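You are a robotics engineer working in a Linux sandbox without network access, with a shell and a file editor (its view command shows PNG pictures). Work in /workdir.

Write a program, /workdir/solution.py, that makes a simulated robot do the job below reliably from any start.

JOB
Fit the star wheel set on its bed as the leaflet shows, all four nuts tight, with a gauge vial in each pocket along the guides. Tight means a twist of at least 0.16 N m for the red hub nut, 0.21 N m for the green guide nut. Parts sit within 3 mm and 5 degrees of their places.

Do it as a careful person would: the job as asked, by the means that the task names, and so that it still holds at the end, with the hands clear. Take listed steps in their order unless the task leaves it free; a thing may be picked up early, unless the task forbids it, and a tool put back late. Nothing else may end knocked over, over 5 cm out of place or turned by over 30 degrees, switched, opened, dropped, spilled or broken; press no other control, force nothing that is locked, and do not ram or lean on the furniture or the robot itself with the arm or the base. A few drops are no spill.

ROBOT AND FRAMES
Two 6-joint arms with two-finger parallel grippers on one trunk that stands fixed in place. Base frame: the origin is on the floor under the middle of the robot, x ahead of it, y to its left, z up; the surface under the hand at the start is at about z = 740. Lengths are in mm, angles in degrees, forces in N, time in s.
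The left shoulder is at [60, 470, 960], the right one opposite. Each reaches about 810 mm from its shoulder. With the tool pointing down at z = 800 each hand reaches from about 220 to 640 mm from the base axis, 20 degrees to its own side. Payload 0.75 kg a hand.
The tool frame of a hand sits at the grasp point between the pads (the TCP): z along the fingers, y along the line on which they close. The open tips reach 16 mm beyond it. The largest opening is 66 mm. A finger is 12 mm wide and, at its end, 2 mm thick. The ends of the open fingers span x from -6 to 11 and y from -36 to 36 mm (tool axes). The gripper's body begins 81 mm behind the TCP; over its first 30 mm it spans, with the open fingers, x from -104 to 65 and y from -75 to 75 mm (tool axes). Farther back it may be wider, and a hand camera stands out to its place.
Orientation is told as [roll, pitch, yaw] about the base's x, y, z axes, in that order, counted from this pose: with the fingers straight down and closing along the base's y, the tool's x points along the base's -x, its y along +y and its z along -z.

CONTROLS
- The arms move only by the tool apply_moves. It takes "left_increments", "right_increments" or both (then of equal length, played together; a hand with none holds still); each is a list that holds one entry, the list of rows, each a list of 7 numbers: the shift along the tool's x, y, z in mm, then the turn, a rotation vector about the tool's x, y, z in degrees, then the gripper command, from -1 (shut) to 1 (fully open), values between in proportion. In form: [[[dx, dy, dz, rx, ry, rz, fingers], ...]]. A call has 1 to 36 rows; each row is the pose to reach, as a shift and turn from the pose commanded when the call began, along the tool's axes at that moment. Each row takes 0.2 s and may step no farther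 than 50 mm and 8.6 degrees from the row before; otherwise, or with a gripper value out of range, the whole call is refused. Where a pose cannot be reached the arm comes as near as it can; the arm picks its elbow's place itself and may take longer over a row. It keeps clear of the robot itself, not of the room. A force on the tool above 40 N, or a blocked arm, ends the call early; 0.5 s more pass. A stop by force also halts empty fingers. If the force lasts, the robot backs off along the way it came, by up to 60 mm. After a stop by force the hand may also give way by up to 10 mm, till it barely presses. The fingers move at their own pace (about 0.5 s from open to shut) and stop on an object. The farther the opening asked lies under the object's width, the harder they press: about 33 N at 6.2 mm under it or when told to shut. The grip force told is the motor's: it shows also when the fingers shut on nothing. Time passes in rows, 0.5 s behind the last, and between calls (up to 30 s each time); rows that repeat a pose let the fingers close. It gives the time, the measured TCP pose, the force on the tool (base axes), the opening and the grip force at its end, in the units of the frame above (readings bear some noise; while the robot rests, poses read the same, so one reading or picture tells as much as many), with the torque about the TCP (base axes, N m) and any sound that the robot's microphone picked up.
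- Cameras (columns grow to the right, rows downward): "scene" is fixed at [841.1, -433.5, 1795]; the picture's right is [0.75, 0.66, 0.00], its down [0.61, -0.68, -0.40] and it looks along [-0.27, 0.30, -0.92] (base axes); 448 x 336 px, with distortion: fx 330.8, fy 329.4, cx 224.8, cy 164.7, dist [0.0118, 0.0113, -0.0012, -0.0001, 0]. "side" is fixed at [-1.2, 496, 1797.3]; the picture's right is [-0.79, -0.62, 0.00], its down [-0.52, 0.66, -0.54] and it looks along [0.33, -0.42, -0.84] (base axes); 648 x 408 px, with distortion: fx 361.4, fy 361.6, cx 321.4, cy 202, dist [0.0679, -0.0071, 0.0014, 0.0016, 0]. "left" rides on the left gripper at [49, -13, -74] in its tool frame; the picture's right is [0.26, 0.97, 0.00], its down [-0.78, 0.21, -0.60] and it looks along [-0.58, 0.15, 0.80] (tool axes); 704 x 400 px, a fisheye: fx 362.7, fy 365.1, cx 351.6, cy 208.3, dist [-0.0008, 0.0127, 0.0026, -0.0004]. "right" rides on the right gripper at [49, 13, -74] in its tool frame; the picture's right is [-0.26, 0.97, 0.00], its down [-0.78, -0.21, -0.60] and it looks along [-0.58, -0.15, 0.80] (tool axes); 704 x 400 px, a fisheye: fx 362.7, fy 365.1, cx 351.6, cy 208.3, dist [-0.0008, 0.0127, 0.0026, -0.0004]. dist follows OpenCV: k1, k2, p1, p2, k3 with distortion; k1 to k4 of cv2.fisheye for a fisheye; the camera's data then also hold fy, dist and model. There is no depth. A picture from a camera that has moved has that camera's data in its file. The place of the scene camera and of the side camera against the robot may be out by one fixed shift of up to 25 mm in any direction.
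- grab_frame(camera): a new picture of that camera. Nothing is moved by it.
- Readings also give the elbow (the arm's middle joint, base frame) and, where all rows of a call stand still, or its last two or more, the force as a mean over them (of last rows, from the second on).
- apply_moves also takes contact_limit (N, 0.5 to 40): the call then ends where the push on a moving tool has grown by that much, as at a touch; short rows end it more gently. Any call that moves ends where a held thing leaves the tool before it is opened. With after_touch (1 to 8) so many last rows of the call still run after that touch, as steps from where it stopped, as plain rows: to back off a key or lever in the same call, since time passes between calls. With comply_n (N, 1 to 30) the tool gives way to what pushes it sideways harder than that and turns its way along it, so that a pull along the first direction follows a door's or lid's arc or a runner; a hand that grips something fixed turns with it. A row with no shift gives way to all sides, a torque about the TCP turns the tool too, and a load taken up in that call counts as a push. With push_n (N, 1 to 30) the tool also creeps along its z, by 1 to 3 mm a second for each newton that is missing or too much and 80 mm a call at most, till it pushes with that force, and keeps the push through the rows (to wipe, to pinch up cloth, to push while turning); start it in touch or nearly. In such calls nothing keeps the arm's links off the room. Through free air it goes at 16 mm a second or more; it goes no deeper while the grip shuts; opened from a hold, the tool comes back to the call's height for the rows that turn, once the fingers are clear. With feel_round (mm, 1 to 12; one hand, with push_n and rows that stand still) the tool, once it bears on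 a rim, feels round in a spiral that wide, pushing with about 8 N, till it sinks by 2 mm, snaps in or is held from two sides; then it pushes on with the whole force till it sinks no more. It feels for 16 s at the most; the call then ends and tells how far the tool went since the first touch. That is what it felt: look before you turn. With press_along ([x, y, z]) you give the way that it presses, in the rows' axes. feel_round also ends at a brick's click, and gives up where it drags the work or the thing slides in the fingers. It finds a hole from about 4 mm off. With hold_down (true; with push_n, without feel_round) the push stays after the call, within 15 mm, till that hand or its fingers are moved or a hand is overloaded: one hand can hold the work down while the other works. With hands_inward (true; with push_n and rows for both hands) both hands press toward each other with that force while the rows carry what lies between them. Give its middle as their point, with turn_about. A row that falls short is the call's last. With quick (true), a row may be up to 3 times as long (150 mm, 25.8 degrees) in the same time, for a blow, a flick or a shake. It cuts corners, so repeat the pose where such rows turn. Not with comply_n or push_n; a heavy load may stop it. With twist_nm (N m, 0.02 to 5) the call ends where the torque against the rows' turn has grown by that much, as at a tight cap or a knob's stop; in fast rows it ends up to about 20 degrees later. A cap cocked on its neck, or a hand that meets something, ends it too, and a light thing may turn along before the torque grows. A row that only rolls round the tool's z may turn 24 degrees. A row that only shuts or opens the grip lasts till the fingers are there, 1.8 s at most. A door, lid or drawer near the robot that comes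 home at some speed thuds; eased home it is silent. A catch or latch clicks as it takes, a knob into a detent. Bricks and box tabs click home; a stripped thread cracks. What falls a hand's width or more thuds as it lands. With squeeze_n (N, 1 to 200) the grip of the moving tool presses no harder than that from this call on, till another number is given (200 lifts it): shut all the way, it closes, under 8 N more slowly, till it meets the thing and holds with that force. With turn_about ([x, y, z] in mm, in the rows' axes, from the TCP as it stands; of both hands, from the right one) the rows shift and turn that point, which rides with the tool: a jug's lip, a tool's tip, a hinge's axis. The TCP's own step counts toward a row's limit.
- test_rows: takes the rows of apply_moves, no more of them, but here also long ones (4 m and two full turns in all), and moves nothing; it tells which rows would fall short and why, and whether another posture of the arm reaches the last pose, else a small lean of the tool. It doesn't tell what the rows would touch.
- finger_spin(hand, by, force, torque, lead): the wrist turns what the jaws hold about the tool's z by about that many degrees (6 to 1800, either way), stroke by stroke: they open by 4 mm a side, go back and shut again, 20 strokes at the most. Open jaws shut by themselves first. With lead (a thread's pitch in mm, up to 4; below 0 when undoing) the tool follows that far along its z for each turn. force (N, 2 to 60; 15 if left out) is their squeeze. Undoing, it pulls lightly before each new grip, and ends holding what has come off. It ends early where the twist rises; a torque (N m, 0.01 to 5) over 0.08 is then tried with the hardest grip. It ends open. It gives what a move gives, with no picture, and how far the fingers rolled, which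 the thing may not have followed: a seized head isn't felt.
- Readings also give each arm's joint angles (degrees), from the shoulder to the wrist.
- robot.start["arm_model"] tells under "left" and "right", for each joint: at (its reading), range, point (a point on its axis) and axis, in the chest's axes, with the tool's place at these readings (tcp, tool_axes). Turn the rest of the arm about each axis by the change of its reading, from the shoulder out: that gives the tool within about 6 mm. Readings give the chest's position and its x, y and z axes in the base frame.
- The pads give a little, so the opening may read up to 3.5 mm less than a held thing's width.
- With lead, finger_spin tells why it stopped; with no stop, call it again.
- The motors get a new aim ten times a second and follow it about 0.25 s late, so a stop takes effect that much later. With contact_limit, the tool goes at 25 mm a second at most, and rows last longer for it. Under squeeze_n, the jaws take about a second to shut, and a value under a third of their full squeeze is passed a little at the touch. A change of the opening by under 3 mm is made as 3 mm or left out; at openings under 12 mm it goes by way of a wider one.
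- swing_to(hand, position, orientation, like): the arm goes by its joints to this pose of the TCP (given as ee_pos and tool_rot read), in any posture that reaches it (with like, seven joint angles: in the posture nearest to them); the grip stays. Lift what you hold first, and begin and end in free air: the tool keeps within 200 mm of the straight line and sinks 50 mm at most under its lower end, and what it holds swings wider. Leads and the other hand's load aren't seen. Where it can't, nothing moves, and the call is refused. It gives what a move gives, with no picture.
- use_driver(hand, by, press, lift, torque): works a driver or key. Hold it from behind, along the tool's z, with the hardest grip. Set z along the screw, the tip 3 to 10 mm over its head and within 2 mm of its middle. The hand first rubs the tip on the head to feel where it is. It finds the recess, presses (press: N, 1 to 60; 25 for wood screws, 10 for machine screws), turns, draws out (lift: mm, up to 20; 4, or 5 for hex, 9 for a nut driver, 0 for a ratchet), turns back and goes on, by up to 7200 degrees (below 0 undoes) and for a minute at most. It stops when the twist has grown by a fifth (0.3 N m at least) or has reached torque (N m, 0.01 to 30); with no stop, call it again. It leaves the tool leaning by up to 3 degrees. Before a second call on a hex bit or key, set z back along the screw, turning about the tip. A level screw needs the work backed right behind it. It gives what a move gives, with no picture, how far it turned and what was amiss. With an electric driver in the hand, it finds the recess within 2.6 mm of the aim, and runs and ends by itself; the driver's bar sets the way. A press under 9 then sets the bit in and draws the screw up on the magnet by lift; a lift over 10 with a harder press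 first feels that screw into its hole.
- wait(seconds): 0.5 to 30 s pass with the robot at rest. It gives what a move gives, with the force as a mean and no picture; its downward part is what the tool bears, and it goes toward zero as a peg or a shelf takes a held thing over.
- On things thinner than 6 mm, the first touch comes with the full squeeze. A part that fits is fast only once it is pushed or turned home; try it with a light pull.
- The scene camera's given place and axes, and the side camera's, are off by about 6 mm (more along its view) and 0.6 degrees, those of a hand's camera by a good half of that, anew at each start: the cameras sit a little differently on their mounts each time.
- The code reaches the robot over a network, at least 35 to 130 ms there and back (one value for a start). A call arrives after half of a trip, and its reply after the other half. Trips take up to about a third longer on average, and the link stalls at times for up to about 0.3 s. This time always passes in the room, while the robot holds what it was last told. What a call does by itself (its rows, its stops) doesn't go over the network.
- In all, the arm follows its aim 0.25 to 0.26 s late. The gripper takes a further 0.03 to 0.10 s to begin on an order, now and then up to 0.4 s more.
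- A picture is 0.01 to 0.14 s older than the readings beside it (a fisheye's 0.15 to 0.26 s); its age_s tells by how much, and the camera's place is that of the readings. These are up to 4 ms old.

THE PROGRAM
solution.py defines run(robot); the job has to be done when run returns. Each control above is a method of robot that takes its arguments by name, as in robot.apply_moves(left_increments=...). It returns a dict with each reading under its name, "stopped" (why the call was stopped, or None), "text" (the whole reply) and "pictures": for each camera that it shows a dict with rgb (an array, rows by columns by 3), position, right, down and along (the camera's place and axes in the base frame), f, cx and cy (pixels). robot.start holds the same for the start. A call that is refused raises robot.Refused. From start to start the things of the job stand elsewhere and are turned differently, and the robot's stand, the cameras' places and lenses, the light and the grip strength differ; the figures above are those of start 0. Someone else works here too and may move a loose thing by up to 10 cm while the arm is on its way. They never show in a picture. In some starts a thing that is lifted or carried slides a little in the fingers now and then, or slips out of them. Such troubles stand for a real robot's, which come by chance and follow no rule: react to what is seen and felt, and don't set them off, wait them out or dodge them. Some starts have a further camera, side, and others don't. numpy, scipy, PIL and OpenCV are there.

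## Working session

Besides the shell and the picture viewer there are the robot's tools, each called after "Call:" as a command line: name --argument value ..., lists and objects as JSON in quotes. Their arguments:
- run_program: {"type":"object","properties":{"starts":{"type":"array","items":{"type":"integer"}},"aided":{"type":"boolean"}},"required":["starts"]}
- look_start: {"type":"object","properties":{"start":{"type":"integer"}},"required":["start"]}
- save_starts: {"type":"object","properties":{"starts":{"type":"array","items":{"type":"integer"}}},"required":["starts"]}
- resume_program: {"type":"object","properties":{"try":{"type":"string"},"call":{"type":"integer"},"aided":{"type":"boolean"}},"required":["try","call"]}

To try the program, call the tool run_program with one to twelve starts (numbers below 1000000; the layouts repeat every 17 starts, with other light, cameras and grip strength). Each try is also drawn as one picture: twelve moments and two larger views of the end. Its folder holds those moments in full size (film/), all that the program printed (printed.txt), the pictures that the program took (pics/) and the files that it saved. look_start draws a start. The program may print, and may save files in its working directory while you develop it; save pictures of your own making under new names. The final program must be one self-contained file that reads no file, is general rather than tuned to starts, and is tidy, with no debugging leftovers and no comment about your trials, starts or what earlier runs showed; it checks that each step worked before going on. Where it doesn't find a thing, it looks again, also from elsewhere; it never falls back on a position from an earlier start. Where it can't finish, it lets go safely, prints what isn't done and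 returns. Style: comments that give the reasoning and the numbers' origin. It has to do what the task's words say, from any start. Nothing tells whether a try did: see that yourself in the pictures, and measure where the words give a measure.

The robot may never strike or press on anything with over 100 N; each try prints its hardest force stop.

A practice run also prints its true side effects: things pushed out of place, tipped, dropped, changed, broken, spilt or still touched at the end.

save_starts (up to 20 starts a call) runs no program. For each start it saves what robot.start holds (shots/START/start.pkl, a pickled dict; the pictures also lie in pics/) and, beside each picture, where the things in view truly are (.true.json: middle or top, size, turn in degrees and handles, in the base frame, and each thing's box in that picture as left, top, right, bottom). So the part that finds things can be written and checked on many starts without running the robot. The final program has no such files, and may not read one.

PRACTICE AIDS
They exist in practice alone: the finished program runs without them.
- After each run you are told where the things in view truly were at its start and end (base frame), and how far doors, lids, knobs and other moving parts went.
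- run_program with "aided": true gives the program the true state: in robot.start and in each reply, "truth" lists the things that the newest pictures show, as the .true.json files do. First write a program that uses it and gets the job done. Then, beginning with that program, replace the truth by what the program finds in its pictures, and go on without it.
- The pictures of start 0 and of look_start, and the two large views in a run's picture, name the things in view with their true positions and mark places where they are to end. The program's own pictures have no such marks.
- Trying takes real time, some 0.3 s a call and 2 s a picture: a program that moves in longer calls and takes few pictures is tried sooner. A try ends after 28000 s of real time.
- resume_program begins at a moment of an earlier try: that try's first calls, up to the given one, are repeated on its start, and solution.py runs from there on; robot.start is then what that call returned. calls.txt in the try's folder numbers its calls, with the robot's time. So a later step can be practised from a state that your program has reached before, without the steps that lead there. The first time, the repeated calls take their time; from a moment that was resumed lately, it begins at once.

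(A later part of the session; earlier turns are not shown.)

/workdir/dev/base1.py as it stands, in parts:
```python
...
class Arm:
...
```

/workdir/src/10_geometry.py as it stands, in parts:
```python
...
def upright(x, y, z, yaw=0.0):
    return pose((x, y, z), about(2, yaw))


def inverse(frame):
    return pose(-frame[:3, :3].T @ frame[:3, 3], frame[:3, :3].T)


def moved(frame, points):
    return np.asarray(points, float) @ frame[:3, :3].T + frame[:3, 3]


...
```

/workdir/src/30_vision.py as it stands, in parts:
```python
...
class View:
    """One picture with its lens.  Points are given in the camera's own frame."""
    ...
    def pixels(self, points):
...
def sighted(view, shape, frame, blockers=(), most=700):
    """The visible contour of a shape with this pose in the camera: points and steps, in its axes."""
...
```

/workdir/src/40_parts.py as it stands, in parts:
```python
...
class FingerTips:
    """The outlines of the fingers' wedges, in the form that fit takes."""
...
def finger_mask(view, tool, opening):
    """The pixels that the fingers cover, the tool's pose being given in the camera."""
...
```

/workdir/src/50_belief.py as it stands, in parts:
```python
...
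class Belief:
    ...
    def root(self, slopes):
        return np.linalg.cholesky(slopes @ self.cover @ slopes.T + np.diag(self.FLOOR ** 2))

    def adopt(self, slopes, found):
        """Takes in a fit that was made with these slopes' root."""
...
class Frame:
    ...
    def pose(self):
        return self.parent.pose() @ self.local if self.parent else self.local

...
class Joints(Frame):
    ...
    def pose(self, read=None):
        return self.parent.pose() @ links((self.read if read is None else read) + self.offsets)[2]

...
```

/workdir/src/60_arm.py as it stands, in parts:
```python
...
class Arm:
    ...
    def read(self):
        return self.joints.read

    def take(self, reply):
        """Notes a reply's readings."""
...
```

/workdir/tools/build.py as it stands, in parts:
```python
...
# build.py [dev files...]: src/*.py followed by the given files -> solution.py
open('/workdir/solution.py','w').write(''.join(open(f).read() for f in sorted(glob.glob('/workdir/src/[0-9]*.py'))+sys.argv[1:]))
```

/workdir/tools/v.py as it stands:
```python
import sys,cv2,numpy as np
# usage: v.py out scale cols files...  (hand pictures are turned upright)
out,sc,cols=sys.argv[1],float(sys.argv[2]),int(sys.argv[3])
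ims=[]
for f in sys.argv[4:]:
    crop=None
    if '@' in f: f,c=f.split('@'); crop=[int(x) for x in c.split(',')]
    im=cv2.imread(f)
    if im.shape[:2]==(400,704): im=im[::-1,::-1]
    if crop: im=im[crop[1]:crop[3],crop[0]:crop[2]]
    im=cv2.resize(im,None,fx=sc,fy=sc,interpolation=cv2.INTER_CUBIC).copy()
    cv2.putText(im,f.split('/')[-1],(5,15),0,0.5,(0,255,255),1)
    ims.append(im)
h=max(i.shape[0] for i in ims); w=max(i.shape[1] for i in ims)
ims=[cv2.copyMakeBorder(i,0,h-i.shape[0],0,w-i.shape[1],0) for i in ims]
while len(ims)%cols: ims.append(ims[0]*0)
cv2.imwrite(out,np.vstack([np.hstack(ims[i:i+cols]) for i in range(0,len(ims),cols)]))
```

```bash
cd /workdir; cat dev/base1.py dev/e5.py dev/kin.py | head -220; cat dev/t9.py; ls shots/0 shots/0/pics; cat shots/0/pics/000_scene.true.json | head -80
```

```text
LOG=[]
class Arm:
    def __init__(s,robot,side):
        s.robot=robot; s.side=side; s.S=shoulder(side); s.take(robot.start); s.cq=s.q.copy(); s.cp,s.cR=fk(side,s.cq); s.g=1.
    def take(s,r):
        s.r=r; s.p=np.array(r[s.side+'_ee_pos']); s.R=rot(r[s.side+'_tool_rot']); s.qr=qread(s.side,r[s.side+'_joint angles']); s.f=np.array(r[s.side+'_wrist_force']); s.w=r[s.side+'_width']; s.tq=np.array(r[s.side+'_torque'])
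        s.q=s.qr.copy()
        for _ in range(2):
            p,R=fk(s.side,s.q); J=jac(s.side,s.q)
            A=np.vstack([J[:3]/0.07,J[3:]/0.05,np.eye(6)/0.04]); b=np.r_[(s.p-p)/0.07,rv(s.R@R.T)/0.05,(s.qr-s.q)/0.04]
            s.q=s.q+np.linalg.lstsq(A,b,rcond=None)[0]
    def say(s,m=''):
        print(f"{m:10s} t={s.r['t']:.1f} q",s.q,'c-q',s.cq-s.q,'perr',np.round(s.p-s.cp,1),'f',s.f,'tq',np.round(s.tq*100),'w',s.w,s.r['stopped'] or '')
    def lean(s,p,lean,turn=0,roll=0):
        d=np.array(p,float)-s.S
        return rot([0,-lean,np.degrees(np.arctan2(d[1],d[0]))+turn])@mat([0,0,roll])
    def swing(s,p,R):
        s.take(s.robot.swing_to(hand=s.side,position=list(map(float,p)),orientation=rpy(R).tolist())); s.cp,s.cR=np.array(p,float),R; s.cq=ik(s.side,s.cp,s.cR,s.q)
    def rows(s,qs,gs=None,**k):
        poses=[fk(s.side,q) for q in qs]
        rows=[[*(s.cR.T@(p-s.cp)),*rv(s.cR.T@R),s.g if gs is None else gs[i]] for i,(p,R) in enumerate(poses)]
        s.take(s.robot.apply_moves(**{s.side+'_increments':[[list(map(float,r)) for r in rows]]},**k))
        s.cp,s.cR=poses[-1]; s.cq=np.array(qs[-1])
        if gs is not None: s.g=gs[-1]
    def goq(s,q,step=4,hold=0,**k):
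        n=int(max(1,np.ceil(np.abs((q-s.cq)*[1.5,1.7,1.3,.8,1,.8]).max()/step)))
        qs=[s.cq+(q-s.cq)*i/n for i in range(1,n+1)]+[q]*hold
        for i in range(0,len(qs),36): s.rows(qs[i:i+36],**k)
    def go(s,p,R,**k): s.goq(ik(s.side,np.array(p,float),R),**k)
    def grip(s,g,n=4,**k): s.rows([s.cq]*n,[g]*n,**k)
    def wait(s,t): s.take(s.robot.wait(seconds=t))
    def pic(s,tag=''):
        r=s.robot.grab_frame(camera=s.side); p=r['pictures'][s.side]
        LOG.append(dict(tag=tag,side=s.side,pic=p,p=s.p,R=s.R,q=s.q,w=s.w,cq=s.cq,truth=r.get('truth'))); return p
def jac(side,q):
    p,R=fk(side,q); J=np.zeros((6,6))
    for i in range(6):
        d=np.zeros(6); d[i]=0.01; p2,R2=fk(side,q+d); J[:,i]=np.r_[p2-p,rv(R2@R.T)]/0.01
    return J
def save(): pickle.dump(LOG,open('log.pkl','wb'))
import sys
def q7(side,q):
    q=np.array(q)*(np.array([-1,1,1,-1,1,-1]) if side=='left' else 1)
    return np.insert(q,2,0).tolist()
def swq(A,q):
    p,R=fk(A.side,q)
    A.take(A.robot.swing_to(hand=A.side,position=p.tolist(),orientation=rpy(R).tolist(),like=q7(A.side,q))); A.cp,A.cR,A.cq=p,R,q
def run(robot):
    sys.stdout=open('out.txt','w')
    L,R=Arm(robot,'left'),Arm(robot,'right')
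    R.swing([350,-400,1000],rot([0,0,0]))
    def say(m): print(f"{m:8s} t={L.r['t']:.1f}",L.q-L.cq,L.p-L.cp,L.qr-L.cq)
    for p,lean in (([600,110,900],28),([690,40,880],62)):
        q0=ik('left',np.array(p,float),L.lean(p,lean)); swq(L,q0-[0,6,0,0,0,0]); swq(L,q0); print(q0); say('swing')
        for k in range(3): L.wait(.5); say('wait')
        for k in range(6): L.rows([q0]); say('zero1')
        for k in range(4): L.rows([q0]*6); say('zero6')
        for k in range(4):
            try: swq(L,q0); say('swing0'); 
            except robot.Refused as e: print(e)
        print(L.r['text'])
        for k in range(1,9): swq(L,q0+[0,.15*k,0,0,0,0]); say('sw sh')
        swq(L,q0-[0,5,0,0,0,0]); swq(L,q0); say('swing')
        for k in range(1,9): L.rows([q0+[0,.15*k,0,0,0,0]]); say('row sh')
        swq(L,q0-[0,5,0,0,0,0]); swq(L,q0); say('swing')
        for k in range(1,9): swq(L,q0+[.06*k,0,0,0,0,0]); say('sw wa')
        swq(L,q0); 
        for k in range(1,9): L.rows([q0+[.06*k,0,0,0,0,0]]); say('row wa')
        L.rows([q0+[0,0,-3,0,0,0]*np.array(1)]); p,Rr=fk('left',L.cq)
        L.take(robot.apply_moves(left_increments=[[[0,0,20*k,0,0,0,1] for k in range(1,3)]] if lean>60 else [[[0,0,0,0,0,0,1]]])); print(L.r['text']); print({k:v for k,v in L.r.items() if k not in('text','pictures')}.keys())
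    sys.stdout.close()
import numpy as np, cv2, pickle, time
from scipy.spatial.transform import Rotation as Rot
np.set_printoptions(precision=2,suppress=True,linewidth=220)
R0=np.diag([-1.,1,-1])
def rot(rpy): return Rot.from_euler('xyz',rpy,degrees=True).as_matrix()@R0
def rpy(R): return Rot.from_matrix(R@R0).as_euler('xyz',degrees=True)
def rv(R): return Rot.from_matrix(R).as_rotvec(degrees=True)
def mat(v): return Rot.from_rotvec(v,degrees=True).as_matrix()
def Rx(a): a=np.radians(a); c,s=np.cos(a),np.sin(a); return np.array([[1,0,0],[0,c,-s],[0,s,c]])
def Ry(a): a=np.radians(a); c,s=np.cos(a),np.sin(a); return np.array([[c,0,s],[0,1,0],[-s,0,c]])
def Rz(a): a=np.radians(a); c,s=np.cos(a),np.sin(a); return np.array([[c,-s,0],[s,c,0],[0,0,1]])
UP,OFF,FORE,HAND=300.,59.55,300.,199.74
UPL=np.hypot(UP,OFF); UPA=np.degrees(np.arctan2(OFF,UP))
TOOL=Ry(90)
def shoulder(side): return np.array([60,470. if side=='left' else -470.,960.])
def qread(side,q7):
    q=np.delete(np.array(q7,float),2)
    return q*np.array([-1,1,1,-1,1,-1]) if side=='left' else q
def fk(side,q):
    A=Rz(q[0])@Ry(q[1]); e=shoulder(side)+A@[OFF,0,UP]; B=A@Ry(q[2]-90); w=e+B[:,0]*FORE
    C=B@Rx(q[3])@Ry(q[4])@Rx(q[5]); return w+C[:,0]*HAND, C@TOOL
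def ik(side,p,R,near=None):
    w=p-HAND*R[:,2]-shoulder(side); h=np.hypot(w[0],w[1]); d=np.linalg.norm(w)
    if d>UPL+FORE-1e-6: return None
    bend=np.degrees(np.arccos((d*d-UPL**2-FORE**2)/(2*UPL*FORE))); a=np.degrees(np.arccos((d*d+UPL**2-FORE**2)/(2*UPL*d)))
    q0=np.degrees(np.arctan2(w[1],w[0])); q1=90-UPA-a-np.degrees(np.arctan2(w[2],h)); q2=bend+UPA
    M=(Rz(q0)@Ry(q1+q2-90)).T@R@TOOL.T
    q4=np.degrees(np.arccos(np.clip(M[0,0],-1,1))); q3=np.degrees(np.arctan2(M[1,0],-M[2,0])); q5=np.degrees(np.arctan2(M[0,1],M[0,2]))
    wrap=lambda x:(x+180)%360-180
    c=[np.array([q0,q1,q2,q3,q4,q5]),np.array([q0,q1,q2,wrap(q3+180),-q4,wrap(q5+180)])]
    return c[0] if near is None else min(c,key=lambda q:np.abs(q-near).sum())
exec(open('dev/lib.py').read()); exec(open('dev/kin.py').read()); exec(open('dev/base1.py').read())
D=[]
for f in ('009_start1','009_start2','009_start3'):
    L=[e for e in pickle.load(open(f'runs/{f}/log.pkl','rb')) if e['tag']=='bed']
    for a,b in zip(L,L[1:]):
        d=b['cq']-a['cq']
        if a['side']!=b['side']: continue
        if np.abs(d).max()>35: d=np.array([0,9,0,0,0,0])
        D.append((d,b['cq']-b['q'],b['q']))
d,l,q=map(np.array,zip(*D))
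for j in range(6):
    for sg in (1,-1):
        m=sg*d[:,j]>3.5 if j==1 else sg*d[:,j]>1.5
        print(j,sg,m.sum(),'mean %.2f sd %.2f'%(l[m,j].mean(),l[m,j].std()),'vs q1',np.polyfit(q[m,1]-45,l[m,j],1)*[10,1],'vs step',np.polyfit(np.abs(d[m,j])-5,l[m,j],1)*[10,1], 'vs shoulder step',np.polyfit(np.sign(d[m,1]),l[m,j],1))
shots/0:
pics
start.pkl

shots/0/pics:
000_left.json
000_left.png
000_left.true.json
000_right.json
000_right.png
000_right.true.json
000_scene.json
000_scene.png
000_scene.true.json
000_side.json
000_side.png
000_side.true.json
{"time_s": 0.0, "things": [{"name": "shaft collar", "centre": [287.0, -154.0, 746.0], "size": [42.0, 40.0, 12.0], "yaw": 94.0, "tilt": 0, "foot_top_z": [740.0, 752.0], "box": [152, 133, 164, 144]}, {"name": "star wheel", "centre": [683.0, -195.0, 751.0], "size": [127.0, 127.0, 22.0], "yaw": -70.0, "tilt": 0, "foot_top_z": [740.0, 762.0], "box": [214, 199, 251, 236]}, {"name": "curved guide", "centre": [414.0, 450.0, 745.0], "size": [199.0, 115.0, 10.0], "yaw": -73.0, "tilt": 0, "foot_top_z": [740.0, 750.0], "box": [265, 38, 302, 77]}, {"name": "star wheel", "centre": [649.0, -406.0, 751.0], "size": [127.0, 127.0, 22.0], "yaw": 135.0, "tilt": 0, "foot_top_z": [740.0, 762.0], "box": [160, 239, 201, 281]}, {"name": "curved guide", "centre": [684.0, 322.0, 745.0], "size": [199.0, 115.0, 10.0], "yaw": -122.0, "tilt": 0, "foot_top_z": [740.0, 750.0], "box": [292, 99, 346, 132]}, {"name": "post spacer", "centre": [333.0, -308.0, 746.0], "size": [20.0, 19.0, 12.0], "yaw": -112.0, "tilt": 0, "foot_top_z": [740.0, 752.0], "box": [132, 172, 139, 179]}, {"name": "post spacer", "centre": [429.0, -203.0, 746.0], "size": [20.0, 19.0, 12.0], "yaw": -170.0, "tilt": 0, "foot_top_z": [740.0, 752.0], "box": [173, 168, 180, 175]}, {"name": "post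 spacer", "centre": [556.0, -228.0, 746.0], "size": [20.0, 19.0, 12.0], "yaw": -33.0, "tilt": 0, "foot_top_z": [740.0, 752.0], "box": [195, 196, 201, 203]}, {"name": "gauge vial", "centre": [427.0, 144.0, 771.0], "size": [30.0, 30.0, 62.0], "yaw": 156.0, "tilt": 0, "foot_top_z": [740.0, 802.0], "box": [236, 98, 245, 113]}, {"name": "gauge vial", "centre": [460.0, 27.0, 771.0], "size": [30.0, 30.0, 62.0], "yaw": 142.0, "tilt": 0, "foot_top_z": [740.0, 802.0], "box": [222, 124, 231, 138]}, {"name": "gauge vial", "centre": [404.0, -92.0, 771.0], "size": [30.0, 30.0, 62.0], "yaw": -32.0, "tilt": 0, "foot_top_z": [740.0, 802.0], "box": [188, 136, 197, 151]}, {"name": "gauge vial", "centre": [460.0, -133.0, 771.0], "size": [30.0, 30.0, 62.0], "yaw": 108.0, "tilt": 0, "foot_top_z": [740.0, 802.0], "box": [191, 154, 201, 168]}, {"name": "red hub nut", "centre": [516.0, -287.0, 753.0], "size": [43.0, 37.0, 26.0], "yaw": -178.0, "tilt": 0, "foot_top_z": [740.0, 766.0], "box": [170, 197, 183, 210]}, {"name": "green guide nut", "centre": [465.0, 196.0, 753.0], "size": [29.0, 25.0, 26.0], "yaw": -85.0, "tilt": 0, "foot_top_z": [740.0, 766.0], "box": [253, 100, 261, 109]}, {"name": "green guide nut", "centre": [503.0, 301.0, 753.0], "size": [29.0, 25.0, 26.0], "yaw": 154.0, "tilt": 0, "foot_top_z": [740.0, 766.0], "box": [278, 89, 286, 97]}, {"name": "green guide nut", "centre": [407.0, 260.0, 753.0], "size": [29.0, 25.0, 26.0], "yaw": 110.0, "tilt": 0, "foot_top_z": [740.0, 766.0], "box": [252, 82, 260, 91]}]}
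```

View /workdir/start0/pics/000_side.png

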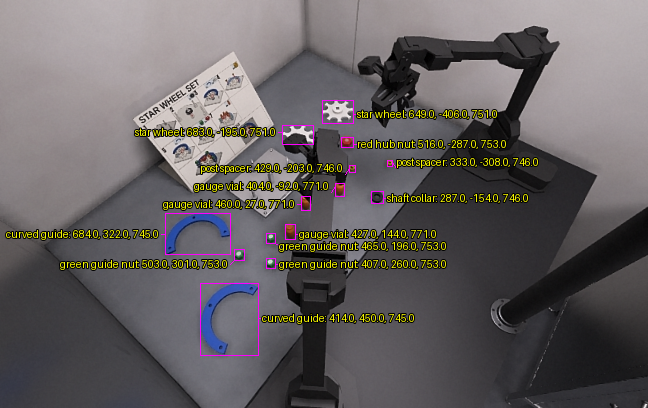

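```bash
cd /workdir; ls runs/008_start0 runs/008_start0/pics | head -80; python - <<'E'
import pickle
L=pickle.load(open('runs/008_start0/log.pkl','rb'))
print([(i,e['tag'],e['side']) for i,e in enumerate(L)])
E
cat dev/t7.py dev/t8.py | head -120
```

```text
runs/008_start0:
calls.txt
film
film.png
log.pkl
pics
printed.txt
solution.py

runs/008_start0/pics:
000_left.json
000_left.png
000_right.json
000_right.png
000_scene.json
000_scene.png
000_side.json
000_side.png
006_right.json
006_right.png
010_right.json
010_right.png
015_right.json
015_right.png
019_right.json
019_right.png
024_right.json
024_right.png
028_right.json
028_right.png
033_right.json
033_right.png
037_right.json
037_right.png
042_right.json
042_right.png
047_right.json
047_right.png
054_right.json
054_right.png
057_right.json
057_right.png
061_right.json
061_right.png
067_left.json
067_left.png
071_left.json
071_left.png
076_left.json
076_left.png
079_left.json
079_left.png
084_left.json
084_left.png
088_left.json
088_left.png
093_left.json
093_left.png
097_left.json
097_left.png
102_left.json
102_left.png
105_left.json
105_left.png
[(0, 'wheel', 'right'), (1, 'wheel', 'right'), (2, 'wheel', 'right'), (3, 'wheel', 'right'), (4, 'red', 'right'), (5, 'red', 'right'), (6, 'spacer', 'right'), (7, 'spacer', 'right'), (8, 'collar', 'right'), (9, 'collar', 'right'), (10, 'bed', 'right'), (11, 'bed', 'right'), (12, 'bed', 'right'), (13, 'guide', 'left'), (14, 'guide', 'left'), (15, 'guide', 'left'), (16, 'guide', 'left'), (17, 'green', 'left'), (18, 'green', 'left'), (19, 'vial', 'left'), (20, 'vial', 'left'), (21, 'bed', 'left'), (22, 'bed', 'left')]
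exec(open('dev/lib.py').read()); exec(open('dev/kin.py').read()); exec(open('dev/base1.py').read())
from scipy.optimize import least_squares
MT=pickle.load(open('dev/mounts.pkl','rb')); B=pickle.load(open('dev/bedfits.pkl','rb')); I=np.eye(4)
def FK(side,q): p,R=fk(side,q); return pose(p,R)
def grav(side,q):
    J=jac(side,q); p,R=fk(side,q); c=-110*R[:,2]-12*R[:,0]
    return -np.array([(J[:3,j]+np.cross(np.radians(J[3:,j]),c))[2] for j in range(6)])*57.3/np.array([1,500,300,90,90,90])
for name,use in (('offs',[]),('tool',[0]),('tool+sag',[0,1]),('tool+play',[0,2]),('all',[0,1,2])):
  print(name)
  for (s,side),obs in B.items():
    hub=(564.5 if s==3 else 614.5); M=MT[s,side]; G=[grav(side,o[0]) for o in obs]
    D=[np.tanh((o[1]-o[0]-[0,-1.65,-.35,0,-.1,0])/[.1,.8,.4,.2,.25,.2]) for o in obs]
    def res(x):
        return np.array([gap(I,inverse(M@inverse(FK(side,q+x[:6]+x[12:18]*g+x[18:24]*d)@nudge(x[6:12]))@upright(hub+x[25],30+x[26],750+x[24],0))@T) for (q,cq,T,sp,i),g,d in zip(obs,G,D)])
    sg=np.r_[[3]*6,np.array([1,1,1,.3,.3,.3])*(1 if 0 in use else 1e-3),[1 if 1 in use else 1e-3]*6,[.3 if 2 in use else 1e-3]*6,1,.7,.7]
    r=least_squares(lambda u:np.r_[u,(res(u*sg)/[.25,.25,.3,.12,.12,.08]).ravel()],np.zeros(27),loss='soft_l1'); x=r.x*sg
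    print(s,side[0],len(obs),'rms',np.sqrt((res(x)**2).mean(0)),'off',x[:6],'z',x[24:], ('tool',x[6:12]) if name=='tool' else '',x[12:18] if 1 in use else '',x[18:24] if 2 in use else '')
exec(open('dev/lib.py').read()); exec(open('dev/kin.py').read())
from scipy.optimize import least_squares
import os
MT=pickle.load(open('dev/mounts.pkl','rb')); B=pickle.load(open('dev/bedfits.pkl','rb')); I=np.eye(4)
def FK(side,q): p,R=fk(side,q); return pose(p,R)
def corr(v,shape,T):
    p,st=sighted(v,[(shape,T)],most=300); px=v.pixels(p); nr=unit(v.pixels(p+.1*st)-px)[:,::-1]*(-1,1); off,w=v.edges_across(px,nr,3)
    pull=w*np.exp(-.5*off**2); j=pull.argmax(1); i=np.arange(len(j)); ok=pull[i,j]>.35
    return moved(inverse(T),p)[ok],(px+nr*off[i,j][:,None])[ok],nr[ok]
BED2=Shape(Solid(box(-80.2,114.5,-120,120), [(1, -10.3), (1, 0)]),Solid(box(-1, 1, -1, 1), [(7, 0), (7, 48), (4.3, 55.5)]),lathe([(3.2, 55.5), (3.2, 72.5)]),
            *(lathe(profile, at=post[:2]) for post in POSTS for profile in ([(10, 0), (10, 12.6)], [(4, 12.6), (4, 59.7)])))
for s in (1,2,3):
    L=pickle.load(open(f'runs/009_start{s}/log.pkl','rb'))
    for side in ('left','right'):
        E=[e for e in L if e['side']==side and e['tag']=='bed']; M=MT[s,side]; O=[]; F=[]
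        for q,cq,T,sp,i in B[s,side]:
            v=View(E[i]['pic']); 
            if len(F)<4: F.append(corr(v,FingerTips(E[i]['w']),M))
            v.blind=finger_mask(v,M,E[i]['w']); O.append((q,*corr(v,BED2,T)))
        for e in [e for e in L if e['side']==side and e['tag']=='grip'][:3]: F.append(corr(View(e['pic']),FingerTips(e['w']),M))
        hub=(564.5 if s==3 else 614.5); f0,c0=v.focal.copy(),v.centre.copy(); d0=v.dist.copy()
        def res(x):
            v.focal=f0*(1+x[12:14]/100); v.centre=c0+x[14:16]; v.dist=d0+[x[16]/100,0,0,0]; Mx=nudge(x[6:12])@M; out=[]
            for q,P,px,nr in O:
                p,R=fk(side,q+x[:6]); sh=shoulder(side); w=p-HAND*R[:,2]; p=p+(w-sh)*x[23]/600+R@x[24:27]
                out.append(((v.pixels(moved(Mx@inverse(pose(p,R))@upright(hub,30,750,0)@nudge(x[17:23]),P))-px)*nr).sum(1))
            for P,px,nr in F: out.append(((v.pixels(moved(Mx,P))-px)*nr).sum(1))
            return np.concatenate(out)
        for name,use in (('plain',()),('lens',(0,)),('base',(1,)),('lens+base',(0,1)),('all',(0,1,2))):
            on=lambda k:1 if k in use else 1e-3
            sg=np.r_[[3]*6,2,2,2,.5,.5,.5,np.array([2,2,3,3,1])*on(0),np.array([5,5,3,.5,.5,.5])*max(on(1),.15),np.array([4,2,2,2])*on(2)]
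            r=least_squares(lambda u:np.r_[u,res(u*sg)*.5],np.zeros(27),loss='soft_l1',f_scale=1.,max_nfev=15); x=r.x*sg
            print(s,side[0],name,'rms %.3f'%np.sqrt((res(x)**2).mean()),'off',x[:6],'mount',x[6:12],'lens',x[12:17],'bed',x[17:23],'len',x[23:])
```

```bash
cd /workdir; P=runs/008_start0/pics; python tools/v.py view/a.png 0.75 3 $P/006_right.png $P/024_right.png $P/033_right.png $P/042_right.png $P/054_right.png $P/067_left.png $P/084_left.png $P/093_left.png $P/102_left.png; cat dev/t6.py | head -60
```

```text
exec(open('dev/lib.py').read())
import json
I=np.eye(4)
SH={'star wheel':WHEEL,'curved guide':GUIDE,'gauge vial':VIAL,'red hub nut':RED_NUT,'green guide nut':GREEN_NUT,'post spacer':SPACER,'shaft collar':COLLAR}
def tp(t):
    W=upright(*t['centre'][:2],t['foot_top_z'][0],t['yaw'])
    return W@upright(0,0,0,90)@pose((-42.2,0,0)) if t['name']=='curved guide' else W@upright(0,0,0,30) if 'nut' in t['name'] else W
if __name__=='__main__':
  out={}
  for s in range(17):
    st=pickle.load(open(f'shots/{s}/start.pkl','rb')); row=[]
    for cam in ('scene','side'):
        if cam not in st['pictures']: continue
        v=View(st['pictures'][cam]); T=json.load(open(f'shots/{s}/pics/000_{cam}.true.json'))['things']
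        C=pose((550,0,740)); th=[(SH[t['name']],inverse(C)@tp(t)) for t in T]
        f=fit(v,th,inverse(v.told)@C,[20,20,25,.8,.8,.8],search=16); W=f.pose@inverse(C)
        b=max((fit(v,[(BED,I)],W@upright(x,30,750),[15,15,.1,.01,.01,3],search=14) for x in (575,615)),key=lambda f:f.score); B=inverse(W)@b.pose
        far=moved(B,POSTS[0]); row.append(f"{cam} sh {f.share:.2f} {b.share:.2f} hub {B[0,3]:.0f} {B[1,3]:.0f} yaw {yaw_of(B):.1f} D {length(far[:2]-(60,470)):.0f} DR {length(far[:2]-(60,-470)):.0f}")
        if cam=='scene': out[s]=B
    print(s,' | '.join(row))
  pickle.dump(out,open('dev/beds.pkl','wb'))
```

View /workdir/view/a.png

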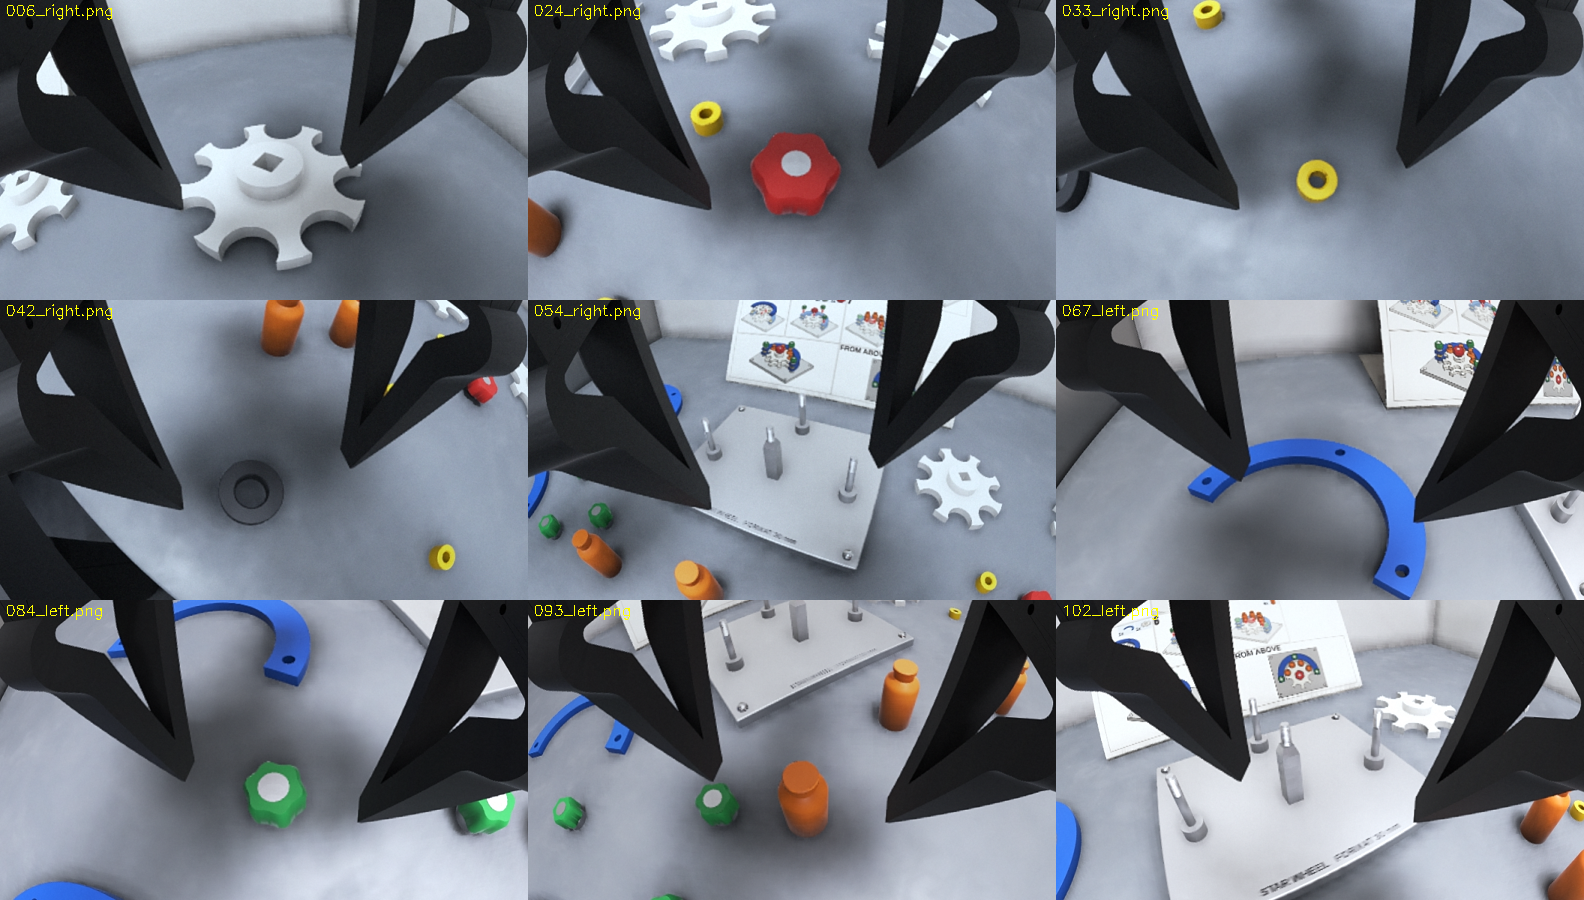

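```bash
cd /workdir; cat > src/70_world.py <<'E'


# ---------------------------------------------------------------------------------------------
# The things on the table, and keeping track of them.
# ---------------------------------------------------------------------------------------------

# period: the turn after which a part looks the same (0: round).
Kind = namedtuple("Kind", "name shape count height radius period")
KINDS = {kind.name: kind for kind in (
    Kind("bed", BED, 1, SHAFT_TOP, 166, 360),
    Kind("guide", GUIDE, 2, 10, 100, 360),
    Kind("wheel", WHEEL, 2, 22, 64, 90),
    Kind("vial", VIAL, 4, 62, 15, 0),
    Kind("red nut", RED_NUT, 1, 26, 21.5, 60),
    Kind("green nut", GREEN_NUT, 3, 26, 14.7, 60),
    Kind("spacer", SPACER, 3, 12, 10, 0),
    Kind("collar", COLLAR, 1, 12, 21, 0))}


class Thing(Frame):
    def __init__(self, belief, kind, place, sigma):
        super().__init__(belief, None, place, sigma)
        self.kind, self.shape = kind, kind.shape
        self.fitted = False


class World:
    def __init__(self, robot):
        self.robot, self.belief = robot, Belief()
        self.arms = [Arm(robot, self.belief, side) for side in ("left", "right")]
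        self.things = []
        self.bed = None

    def add(self, kind, place, sigma):
        self.things.append(Thing(self.belief, kind, place, sigma))
        return self.things[-1]

    def match(self, arm, view, thing, shape=None, tries=((0, 0, 0, 0, 0, 0),)):
        """Fits a thing where it is believed to be.  Gives the fit and the slopes to adopt it by."""
        back = inverse(arm.camera.pose())
        slopes = self.belief.slopes(arm.camera, thing)
        blockers = [(other.shape, back @ other.pose()) for other in self.things if other is not thing and shape is None]
        return fit(view, shape or thing.shape, back @ thing.pose(), self.belief.root(slopes), blockers), slopes

    def observe(self, arm, view, thing, least=0.55, shape=None):
        """Corrects the belief by what a picture shows of a thing; tells whether it is there."""
        found, slopes = self.match(arm, view, thing, shape)
        # 22 is what six standard normal numbers' squares exceed once in a thousand times.
        if not found or found.share < least or found.state @ found.state > 22:
            return False
        self.belief.adopt(slopes, found)
        return True

    def find_fingers(self, arm, view):
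        """Sets the camera's mount right by the fingertips in a picture."""
        view.blind[:] = False
        seen = self.observe(arm, view, arm.tool, 0.8, FingerTips(arm.opening))
        view.blind = finger_mask(view, inverse(arm.camera.local), arm.opening)
        return seen
E
cat > dev/lib.py <<'E'
import glob,pickle,sys,time,json,os
for f in sorted(glob.glob('/workdir/src/[0-9]*.py')): exec(compile(open(f).read(),f,'exec'))
np.set_printoptions(precision=2,suppress=True,linewidth=200)
def draw(view,things,sc=2,col=(0,255,255),im=None,most=3000,blockers=None):
    "things: list of (shape, pose in camera)"
    if im is None:
        im=cv2.resize(view.rgb[...,::-1],None,fx=sc,fy=sc,interpolation=cv2.INTER_CUBIC).copy()
        m=cv2.resize(view.blind.astype(np.uint8),None,fx=sc,fy=sc,interpolation=cv2.INTER_NEAREST)>0; im[m,2]=np.maximum(im[m,2],70)
    for k,(s,f) in enumerate(things):
        p,_=sighted(view,s,f,[t for j,t in enumerate(things) if j!=k] if blockers is None else blockers,most)
        if len(p):
            for u,v in view.pixels(moved(f,p)): cv2.circle(im,(int(((u+.5)*sc-.5)*16),int(((v+.5)*sc-.5)*16)),10,col,-1,cv2.LINE_AA,4)
    return im
def sheet(ims,cols,name='view/a.png',flip=True,labels=None):
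    ims=[(i[::-1,::-1] if flip else i).copy() for i in ims]
    for k,i in enumerate(ims): cv2.putText(i,str(labels[k] if labels else k),(5,20),0,0.6,(0,255,0),2)
    h=max(i.shape[0] for i in ims); w=max(i.shape[1] for i in ims)
    ims=[cv2.copyMakeBorder(i,0,h-i.shape[0],0,w-i.shape[1],0) for i in ims]
    while len(ims)%cols: ims.append(ims[0]*0)
    cv2.imwrite(name,np.vstack([np.hstack(ims[i:i+cols]) for i in range(0,len(ims),cols)]))
NAMES={'star wheel':'wheel','curved guide':'guide','gauge vial':'vial','red hub nut':'red nut','green guide nut':'green nut','post spacer':'spacer','shaft collar':'collar'}
def tp(t):
    W=upright(*t['centre'][:2],t['foot_top_z'][0],t['yaw'])
    return W@upright(0,0,0,90)@pose((-42.2,0,0)) if t['name']=='curved guide' else W@upright(0,0,0,30) if 'nut' in t['name'] else W
class Fake:
    def __init__(s,n): s.start=pickle.load(open(f'/workdir/shots/{n}/start.pkl','rb'))
def feed(arm,e):
    q7=np.insert(np.round(e['q'],1)*arm.signs,2,0); s=arm.side
    arm.take({s+'_width':e['w'],s+'_wrist_force':[0,0,0],s+'_torque':[0,0,0],s+'_joint angles':q7,s+'_ee_pos':e['p'],s+'_tool_rot':Rotation.from_matrix(e['R']@TOOL_DOWN).as_euler('xyz',degrees=True)})
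    v=View(e['pic']); v.blind=finger_mask(v,inverse(arm.camera.local),arm.opening); return v
E
cat > dev/u1.py <<'E'
exec(open('dev/lib.py').read())
MT=pickle.load(open('dev/mounts.pkl','rb'))
for s in (1,2,3):
    R=Fake(s); W=World(R); L=pickle.load(open(f'runs/009_start{s}/log.pkl','rb'))
    hub=564.5 if s==3 else 614.5
    bed=W.add(KINDS['bed'],upright(hub+8,25,750,2),(15,15,.5,.05,.05,4))
    for arm in W.arms:
        t=time.time(); v=View(R.start['pictures'][arm.side]); f,sl=W.match(arm,v,arm.tool,FingerTips(arm.opening)); ok=W.find_fingers(arm,v)
        print(s,arm.side,ok,'%.2f'%f.share,f.state,gap(arm.camera.local,inverse(MT[s,arm.side])),'%.1fs'%(time.time()-t))
        for e in [e for e in L if e['side']==arm.side and e['tag']=='bed'][:10]:
            v=feed(arm,e); t=time.time(); f,sl=W.match(arm,v,bed); d=gap(inverse(inverse(arm.camera.pose())@bed.pose())@f.pose,pose())
            ok=f.share>.55 and f.state@f.state<22
            if ok: W.belief.adopt(sl,f)
            print('  ',ok,'%.2f %4.1f'%(f.share,f.state@f.state),d,arm.joints.offsets,bed.pose()[:3,3],'%.1fs'%(time.time()-t))
E
python dev/u1.py
```

```text
1 left True 0.98 [1.31 0.56 0.35 0.07 0.26 0.53] [ 0.03 -0.11  0.08 -0.04 -0.03 -0.02] 0.3s
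   True 0.72  1.8 [-13.79   5.52  -3.27   0.06   1.14  -4.53] [ 0.1   0.05 -0.03  0.86 -1.09 -0.73] [618.04  31.89 750.01] 0.7s
   True 0.73  4.9 [ 0.43 -1.17  1.75 -0.28  0.01 -0.08] [-0.16  0.2  -0.2   1.97 -1.56 -3.09] [623.74  33.52 749.99] 0.1s
   True 0.67  2.0 [-1.11 -0.52  0.95 -0.16  0.14  0.05] [-0.41  0.21 -0.25  2.38 -1.85 -3.93] [624.38  32.61 749.99] 0.1s
   True 0.72  1.0 [-0.19 -0.17 -0.26 -0.12 -0.1  -0.01] [-0.42  0.13 -0.21  2.43 -1.76 -4.08] [624.16  33.08 750.  ] 0.1s
   True 0.74  0.6 [ 0.11 -0.01  0.01 -0.06 -0.11  0.04] [-0.42  0.1  -0.19  2.46 -1.71 -4.14] [624.04  33.27 750.  ] 0.1s
   True 0.77  0.3 [-0.09  0.28 -0.03  0.05  0.01  0.03] [-0.41  0.1  -0.13  2.41 -1.77 -4.08] [623.95  33.34 749.99] 0.1s
   True 0.76  3.0 [ 0.41 -1.78 -0.39 -0.17 -0.02 -0.01] [-0.39  0.09 -0.33  2.52 -1.44 -4.06] [624.06  33.4  750.04] 0.1s
   True 0.79  2.0 [-0.2   0.8   0.44  0.19 -0.02 -0.04] [-0.39  0.07 -0.35  2.48 -1.5  -4.02] [624.04  33.3  750.05] 0.1s
   True 0.75  0.3 [0.01 0.12 0.01 0.01 0.07 0.03] [-0.39  0.08 -0.36  2.48 -1.5  -4.04] [624.1   33.27 750.06] 0.1s
   True 0.69  3.0 [ 0.08 -0.8  -0.05 -0.14  0.05  0.03] [-0.39  0.04 -0.39  2.51 -1.48 -4.02] [624.18  33.27 750.06] 0.1s
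1 right True 0.99 [-0.13  1.39  0.8   0.05 -0.63 -0.53] [-0.01 -0.05  0.04 -0.02 -0.01 -0.01] 0.2s
   True 0.62  2.6 [-11.82  -2.53   2.27   0.1    0.37  -0.62] [-0.34  0.22 -0.07  0.43 -0.37 -1.02] [618.85  28.96 750.08] 0.4s
   True 0.66  0.8 [ 0.48  0.15  0.48  0.05  0.08 -0.02] [-0.4   0.26 -0.18  0.53 -0.32 -1.24] [619.37  29.34 750.1 ] 0.2s
   True 0.60  1.9 [ 0.13  0.24 -0.94 -0.06  0.11 -0.  ] [-0.43  0.24 -0.24  0.59 -0.22 -1.33] [619.61  29.51 750.12] 0.1s
   True 0.65  4.7 [ 0.39  1.4  -0.8   0.11 -0.09  0.13] [-0.46  0.17 -0.26  0.55  0.   -1.26] [619.59  29.39 750.14] 0.1s
   True 0.62  1.3 [ 0.12  0.17 -0.32  0.14 -0.04 -0.02] [-0.47  0.11 -0.17  0.57  0.05 -1.26] [619.41  29.13 750.14] 0.1s
   True 0.69  1.6 [-0.57 -0.56 -0.4  -0.03 -0.06 -0.16] [-0.53 -0.01  0.07  0.63  0.05 -1.36] [619.09  28.61 750.17] 0.1s
   True 0.77  0.6 [-0.01 -0.1   0.08  0.01 -0.06  0.12] [-0.54 -0.04  0.09  0.62  0.04 -1.36] [619.15  28.54 750.16] 0.1s
   True 0.75  0.9 [ 0.09  0.12 -0.29  0.04 -0.07  0.03] [-0.56 -0.06  0.1   0.6   0.05 -1.4 ] [619.22  28.47 750.15] 0.1s
   True 0.68  0.5 [-0.27 -0.16 -0.11  0.06 -0.04 -0.01] [-0.6  -0.05  0.1   0.59  0.06 -1.49] [619.37  28.41 750.15] 0.1s
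   True 0.72  0.4 [ 0.28  0.29  0.3   0.04 -0.1   0.01] [-0.6  -0.07  0.12  0.6   0.07 -1.49] [619.31  28.38 750.15] 0.1s
2 left True 0.98 [ 0.09 -0.75  0.86  0.07  1.    0.72] [-0.15  0.09  0.33  0.04  0.01  0.  ] 0.3s
   True 0.76  4.1 [-6.23  6.8   6.26 -4.31  1.14  3.39] [-0.18  0.07  0.04  2.45  1.78  3.41] [612.76  37.71 749.99] 0.6s
   True 0.77  1.9 [ 0.39  0.86  0.32  0.01 -0.02  0.06] [0.11 0.09 0.09 2.43 1.51 3.84] [614.43  39.29 749.96] 0.1s
   True 0.74  0.8 [-0.15 -0.12 -0.8  -0.02  0.04 -0.04] [0.13 0.04 0.13 2.54 1.59 3.74] [614.51  40.05 749.97] 0.1s
   True 0.75  0.8 [ 0.48 -0.32  0.13 -0.04 -0.04 -0.11] [0.18 0.08 0.01 2.58 1.68 3.73] [615.2   40.4  749.97] 0.1s
   True 0.74  0.9 [ 0.09 -0.3  -0.53 -0.05 -0.06 -0.03] [0.22 0.05 0.01 2.63 1.79 3.75] [615.31  40.93 749.98] 0.1s
   True 0.75  2.1 [ 0.45 -0.88  0.55 -0.15 -0.34 -0.23] [ 0.35 -0.02 -0.08  2.54  1.88  4.18] [615.93  41.08 750.  ] 0.1s
   True 0.76  1.2 [-0.27  0.64 -0.47  0.02 -0.04  0.16] [ 0.3  -0.   -0.12  2.61  1.87  4.2 ] [615.64  40.52 749.99] 0.1s
   True 0.78  0.8 [ 0.07 -0.27  0.47 -0.02 -0.15 -0.04] [ 0.28 -0.02 -0.11  2.59  1.87  4.21] [615.35  40.26 749.98] 0.1s
   True 0.79  1.5 [ 1.09  0.84  0.75  0.05 -0.17  0.15] [ 0.32 -0.01 -0.04  2.68  1.82  4.14] [615.83  41.01 749.97] 0.1s
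   True 0.70  1.6 [-0.09 -0.51 -0.64 -0.1   0.19 -0.07] [ 0.38 -0.08 -0.03  2.66  1.79  4.2 ] [616.3   41.27 749.98] 0.1s
2 right True 0.99 [ 0.29 -0.2  -0.15  0.28  0.05  0.38] [-0.02 -0.16 -0.09 -0.09  0.03 -0.04] 0.3s
   True 0.72  3.3 [-6.45 -0.85  7.85 -1.1  -2.51  1.72] [-0.29  0.04 -0.07  2.27  1.    1.07] [608.96  33.85 749.96] 0.4s
   True 0.80  4.5 [-2.37  4.57 -2.36  0.37  0.33  0.67] [ 0.17 -0.07 -0.16  0.79  1.59  2.83] [607.6   33.24 750.  ] 0.2s
   True 0.76  1.9 [ 0.79 -0.35  0.37 -0.05 -0.13  0.02] [ 0.28 -0.05 -0.23  0.75  1.63  3.06] [607.27  33.22 749.98] 0.1s
   True 0.76  0.7 [-0.24  0.09 -0.22  0.04  0.04  0.09] [ 0.25 -0.09 -0.18  0.76  1.62  3.04] [607.33  33.09 749.98] 0.1s
   True 0.78  1.1 [ 0.18  0.05  0.71 -0.08 -0.17 -0.01] [ 0.23 -0.09 -0.18  0.81  1.58  2.97] [607.38  33.22 749.98] 0.1s
   True 0.74  0.6 [-0.06  0.3  -0.5  -0.02  0.03 -0.01] [ 0.23 -0.1  -0.25  0.76  1.67  2.96] [607.46  33.32 750.  ] 0.1s
   True 0.74  0.3 [ 0.14  0.16  0.27  0.02 -0.04  0.05] [ 0.23 -0.07 -0.28  0.74  1.67  2.97] [607.56  33.36 749.99] 0.1s
   True 0.79  2.4 [-0.45 -0.36 -0.32 -0.05 -0.18  0.03] [ 0.12 -0.17 -0.23  0.65  1.67  2.77] [608.11  33.4  750.  ] 0.1s
   True 0.79  1.7 [-0.2   0.13  0.72 -0.02 -0.19  0.05] [ 0.08 -0.18 -0.22  0.71  1.69  2.68] [608.21  33.41 750.01] 0.1s
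   True 0.79  1.0 [-0.11 -0.37 -0.17 -0.05 -0.05 -0.08] [ 0.06 -0.19 -0.23  0.69  1.68  2.63] [608.31  33.51 750.01] 0.1s
3 left True 0.80 [-0.73 -0.78 -0.27  0.06  0.18 -2.86] [-1.9   4.1   7.08  0.07 -0.1   1.17] 0.2s
   True 0.68  2.4 [-14.14   4.38 -14.62   3.41  -0.48  -5.92] [ 0.24 -0.11 -0.14 -2.11 -1.48 -2.82] [572.92  21.56 750.  ] 0.5s
   True 0.68  1.9 [-0.96 -0.41 -1.14  0.06 -0.01  0.05] [ 0.5  -0.17 -0.08 -2.74 -1.16 -1.46] [571.2   21.44 750.  ] 0.2s
   True 0.64  2.3 [-1.3  -0.66 -0.37 -0.03  0.18 -0.12] [ 0.35 -0.14 -0.16 -2.53 -1.29 -1.83] [571.36  19.92 749.99] 0.1s
   True 0.63  1.4 [ 0.35  0.81 -0.21 -0.02  0.01  0.07] [ 0.3  -0.18 -0.01 -2.63 -1.47 -1.87] [571.03  20.03 749.96] 0.1s
   True 0.75  1.4 [ 0.51 -0.04 -0.25 -0.12 -0.01  0.01] [ 0.26 -0.19 -0.01 -2.66 -1.44 -2.02] [571.07  19.96 749.96] 0.1s
   True 0.74  1.0 [ 0.03 -0.05  0.47 -0.1  -0.1  -0.06] [ 0.25 -0.19 -0.03 -2.68 -1.4  -1.98] [570.72  19.8  749.96] 0.1s
   True 0.78  1.9 [-0.25  0.64 -0.47 -0.08  0.07 -0.01] [ 0.24 -0.07 -0.24 -2.63 -1.34 -1.74] [570.55  19.34 749.94] 0.1s
   True 0.73  1.1 [ 0.06  0.13  0.13 -0.08 -0.02 -0.08] [ 0.21 -0.04 -0.3  -2.62 -1.32 -1.7 ] [570.17  19.07 749.93] 0.1s
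   True 0.76  2.4 [ 0.52  0.14  0.58 -0.13 -0.11 -0.1 ] [ 0.18 -0.02 -0.4  -2.6  -1.27 -1.67] [569.89  18.83 749.92] 0.1s
   True 0.76  2.1 [ 0.23  0.15  0.27 -0.19 -0.11 -0.07] [ 0.18  0.01 -0.49 -2.62 -1.23 -1.5 ] [569.65  18.63 749.91] 0.1s
3 right True 0.98 [-0.95 -0.05 -0.64  1.25  0.04 -1.16] [ 0.03 -0.08  0.   -0.02 -0.03 -0.01] 0.3s
   True 0.71  3.7 [-8.8  16.99  5.69 -0.83 -2.32  2.99] [-1.29  0.1   0.16  1.61  0.84  1.2 ] [567.89  20.56 749.92] 0.5s
   True 0.77  5.1 [ 1.84  0.98 -0.06  0.17 -0.14  0.11] [-0.97  0.12 -0.23  1.31  1.32  1.93] [567.42  21.49 749.96] 0.2s
   True 0.78  0.1 [0.04 0.19 0.12 0.02 0.02 0.02] [-0.95  0.14 -0.25  1.35  1.33  1.93] [567.4   21.59 749.96] 0.1s
   True 0.79  1.3 [-0.83  0.59 -0.97  0.05  0.01  0.14] [-1.01  0.09 -0.26  1.08  1.46  1.96] [567.63  21.36 749.98] 0.2s
   True 0.80  1.1 [ 0.14  0.47  0.37  0.11 -0.06  0.04] [-1.04  0.12 -0.3   1.13  1.5   1.88] [567.78  21.36 749.97] 0.1s
   True 0.76  0.7 [ 0.17  0.09  0.27  0.02 -0.14  0.08] [-1.08  0.11 -0.33  1.17  1.53  1.79] [567.98  21.38 749.97] 0.1s
   True 0.72  0.8 [ 0.05  0.47  0.48  0.07 -0.    0.07] [-1.11  0.12 -0.32  1.23  1.56  1.73] [568.07  21.35 749.97] 0.1s
   True 0.75  0.4 [ 0.08  0.03  0.01 -0.07  0.08 -0.02] [-1.12  0.15 -0.41  1.23  1.58  1.66] [568.32  21.58 749.98] 0.1s
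   True 0.63  1.7 [ 0.75  0.15 -0.02 -0.12 -0.01 -0.1 ] [-1.19  0.18 -0.51  1.24  1.64  1.48] [568.86  21.86 749.99] 0.1s
   True 0.69  0.4 [-0.2   0.01  0.02  0.08  0.05  0.04] [-1.19  0.17 -0.5   1.24  1.63  1.48] [568.84  21.83 749.99] 0.1s
```

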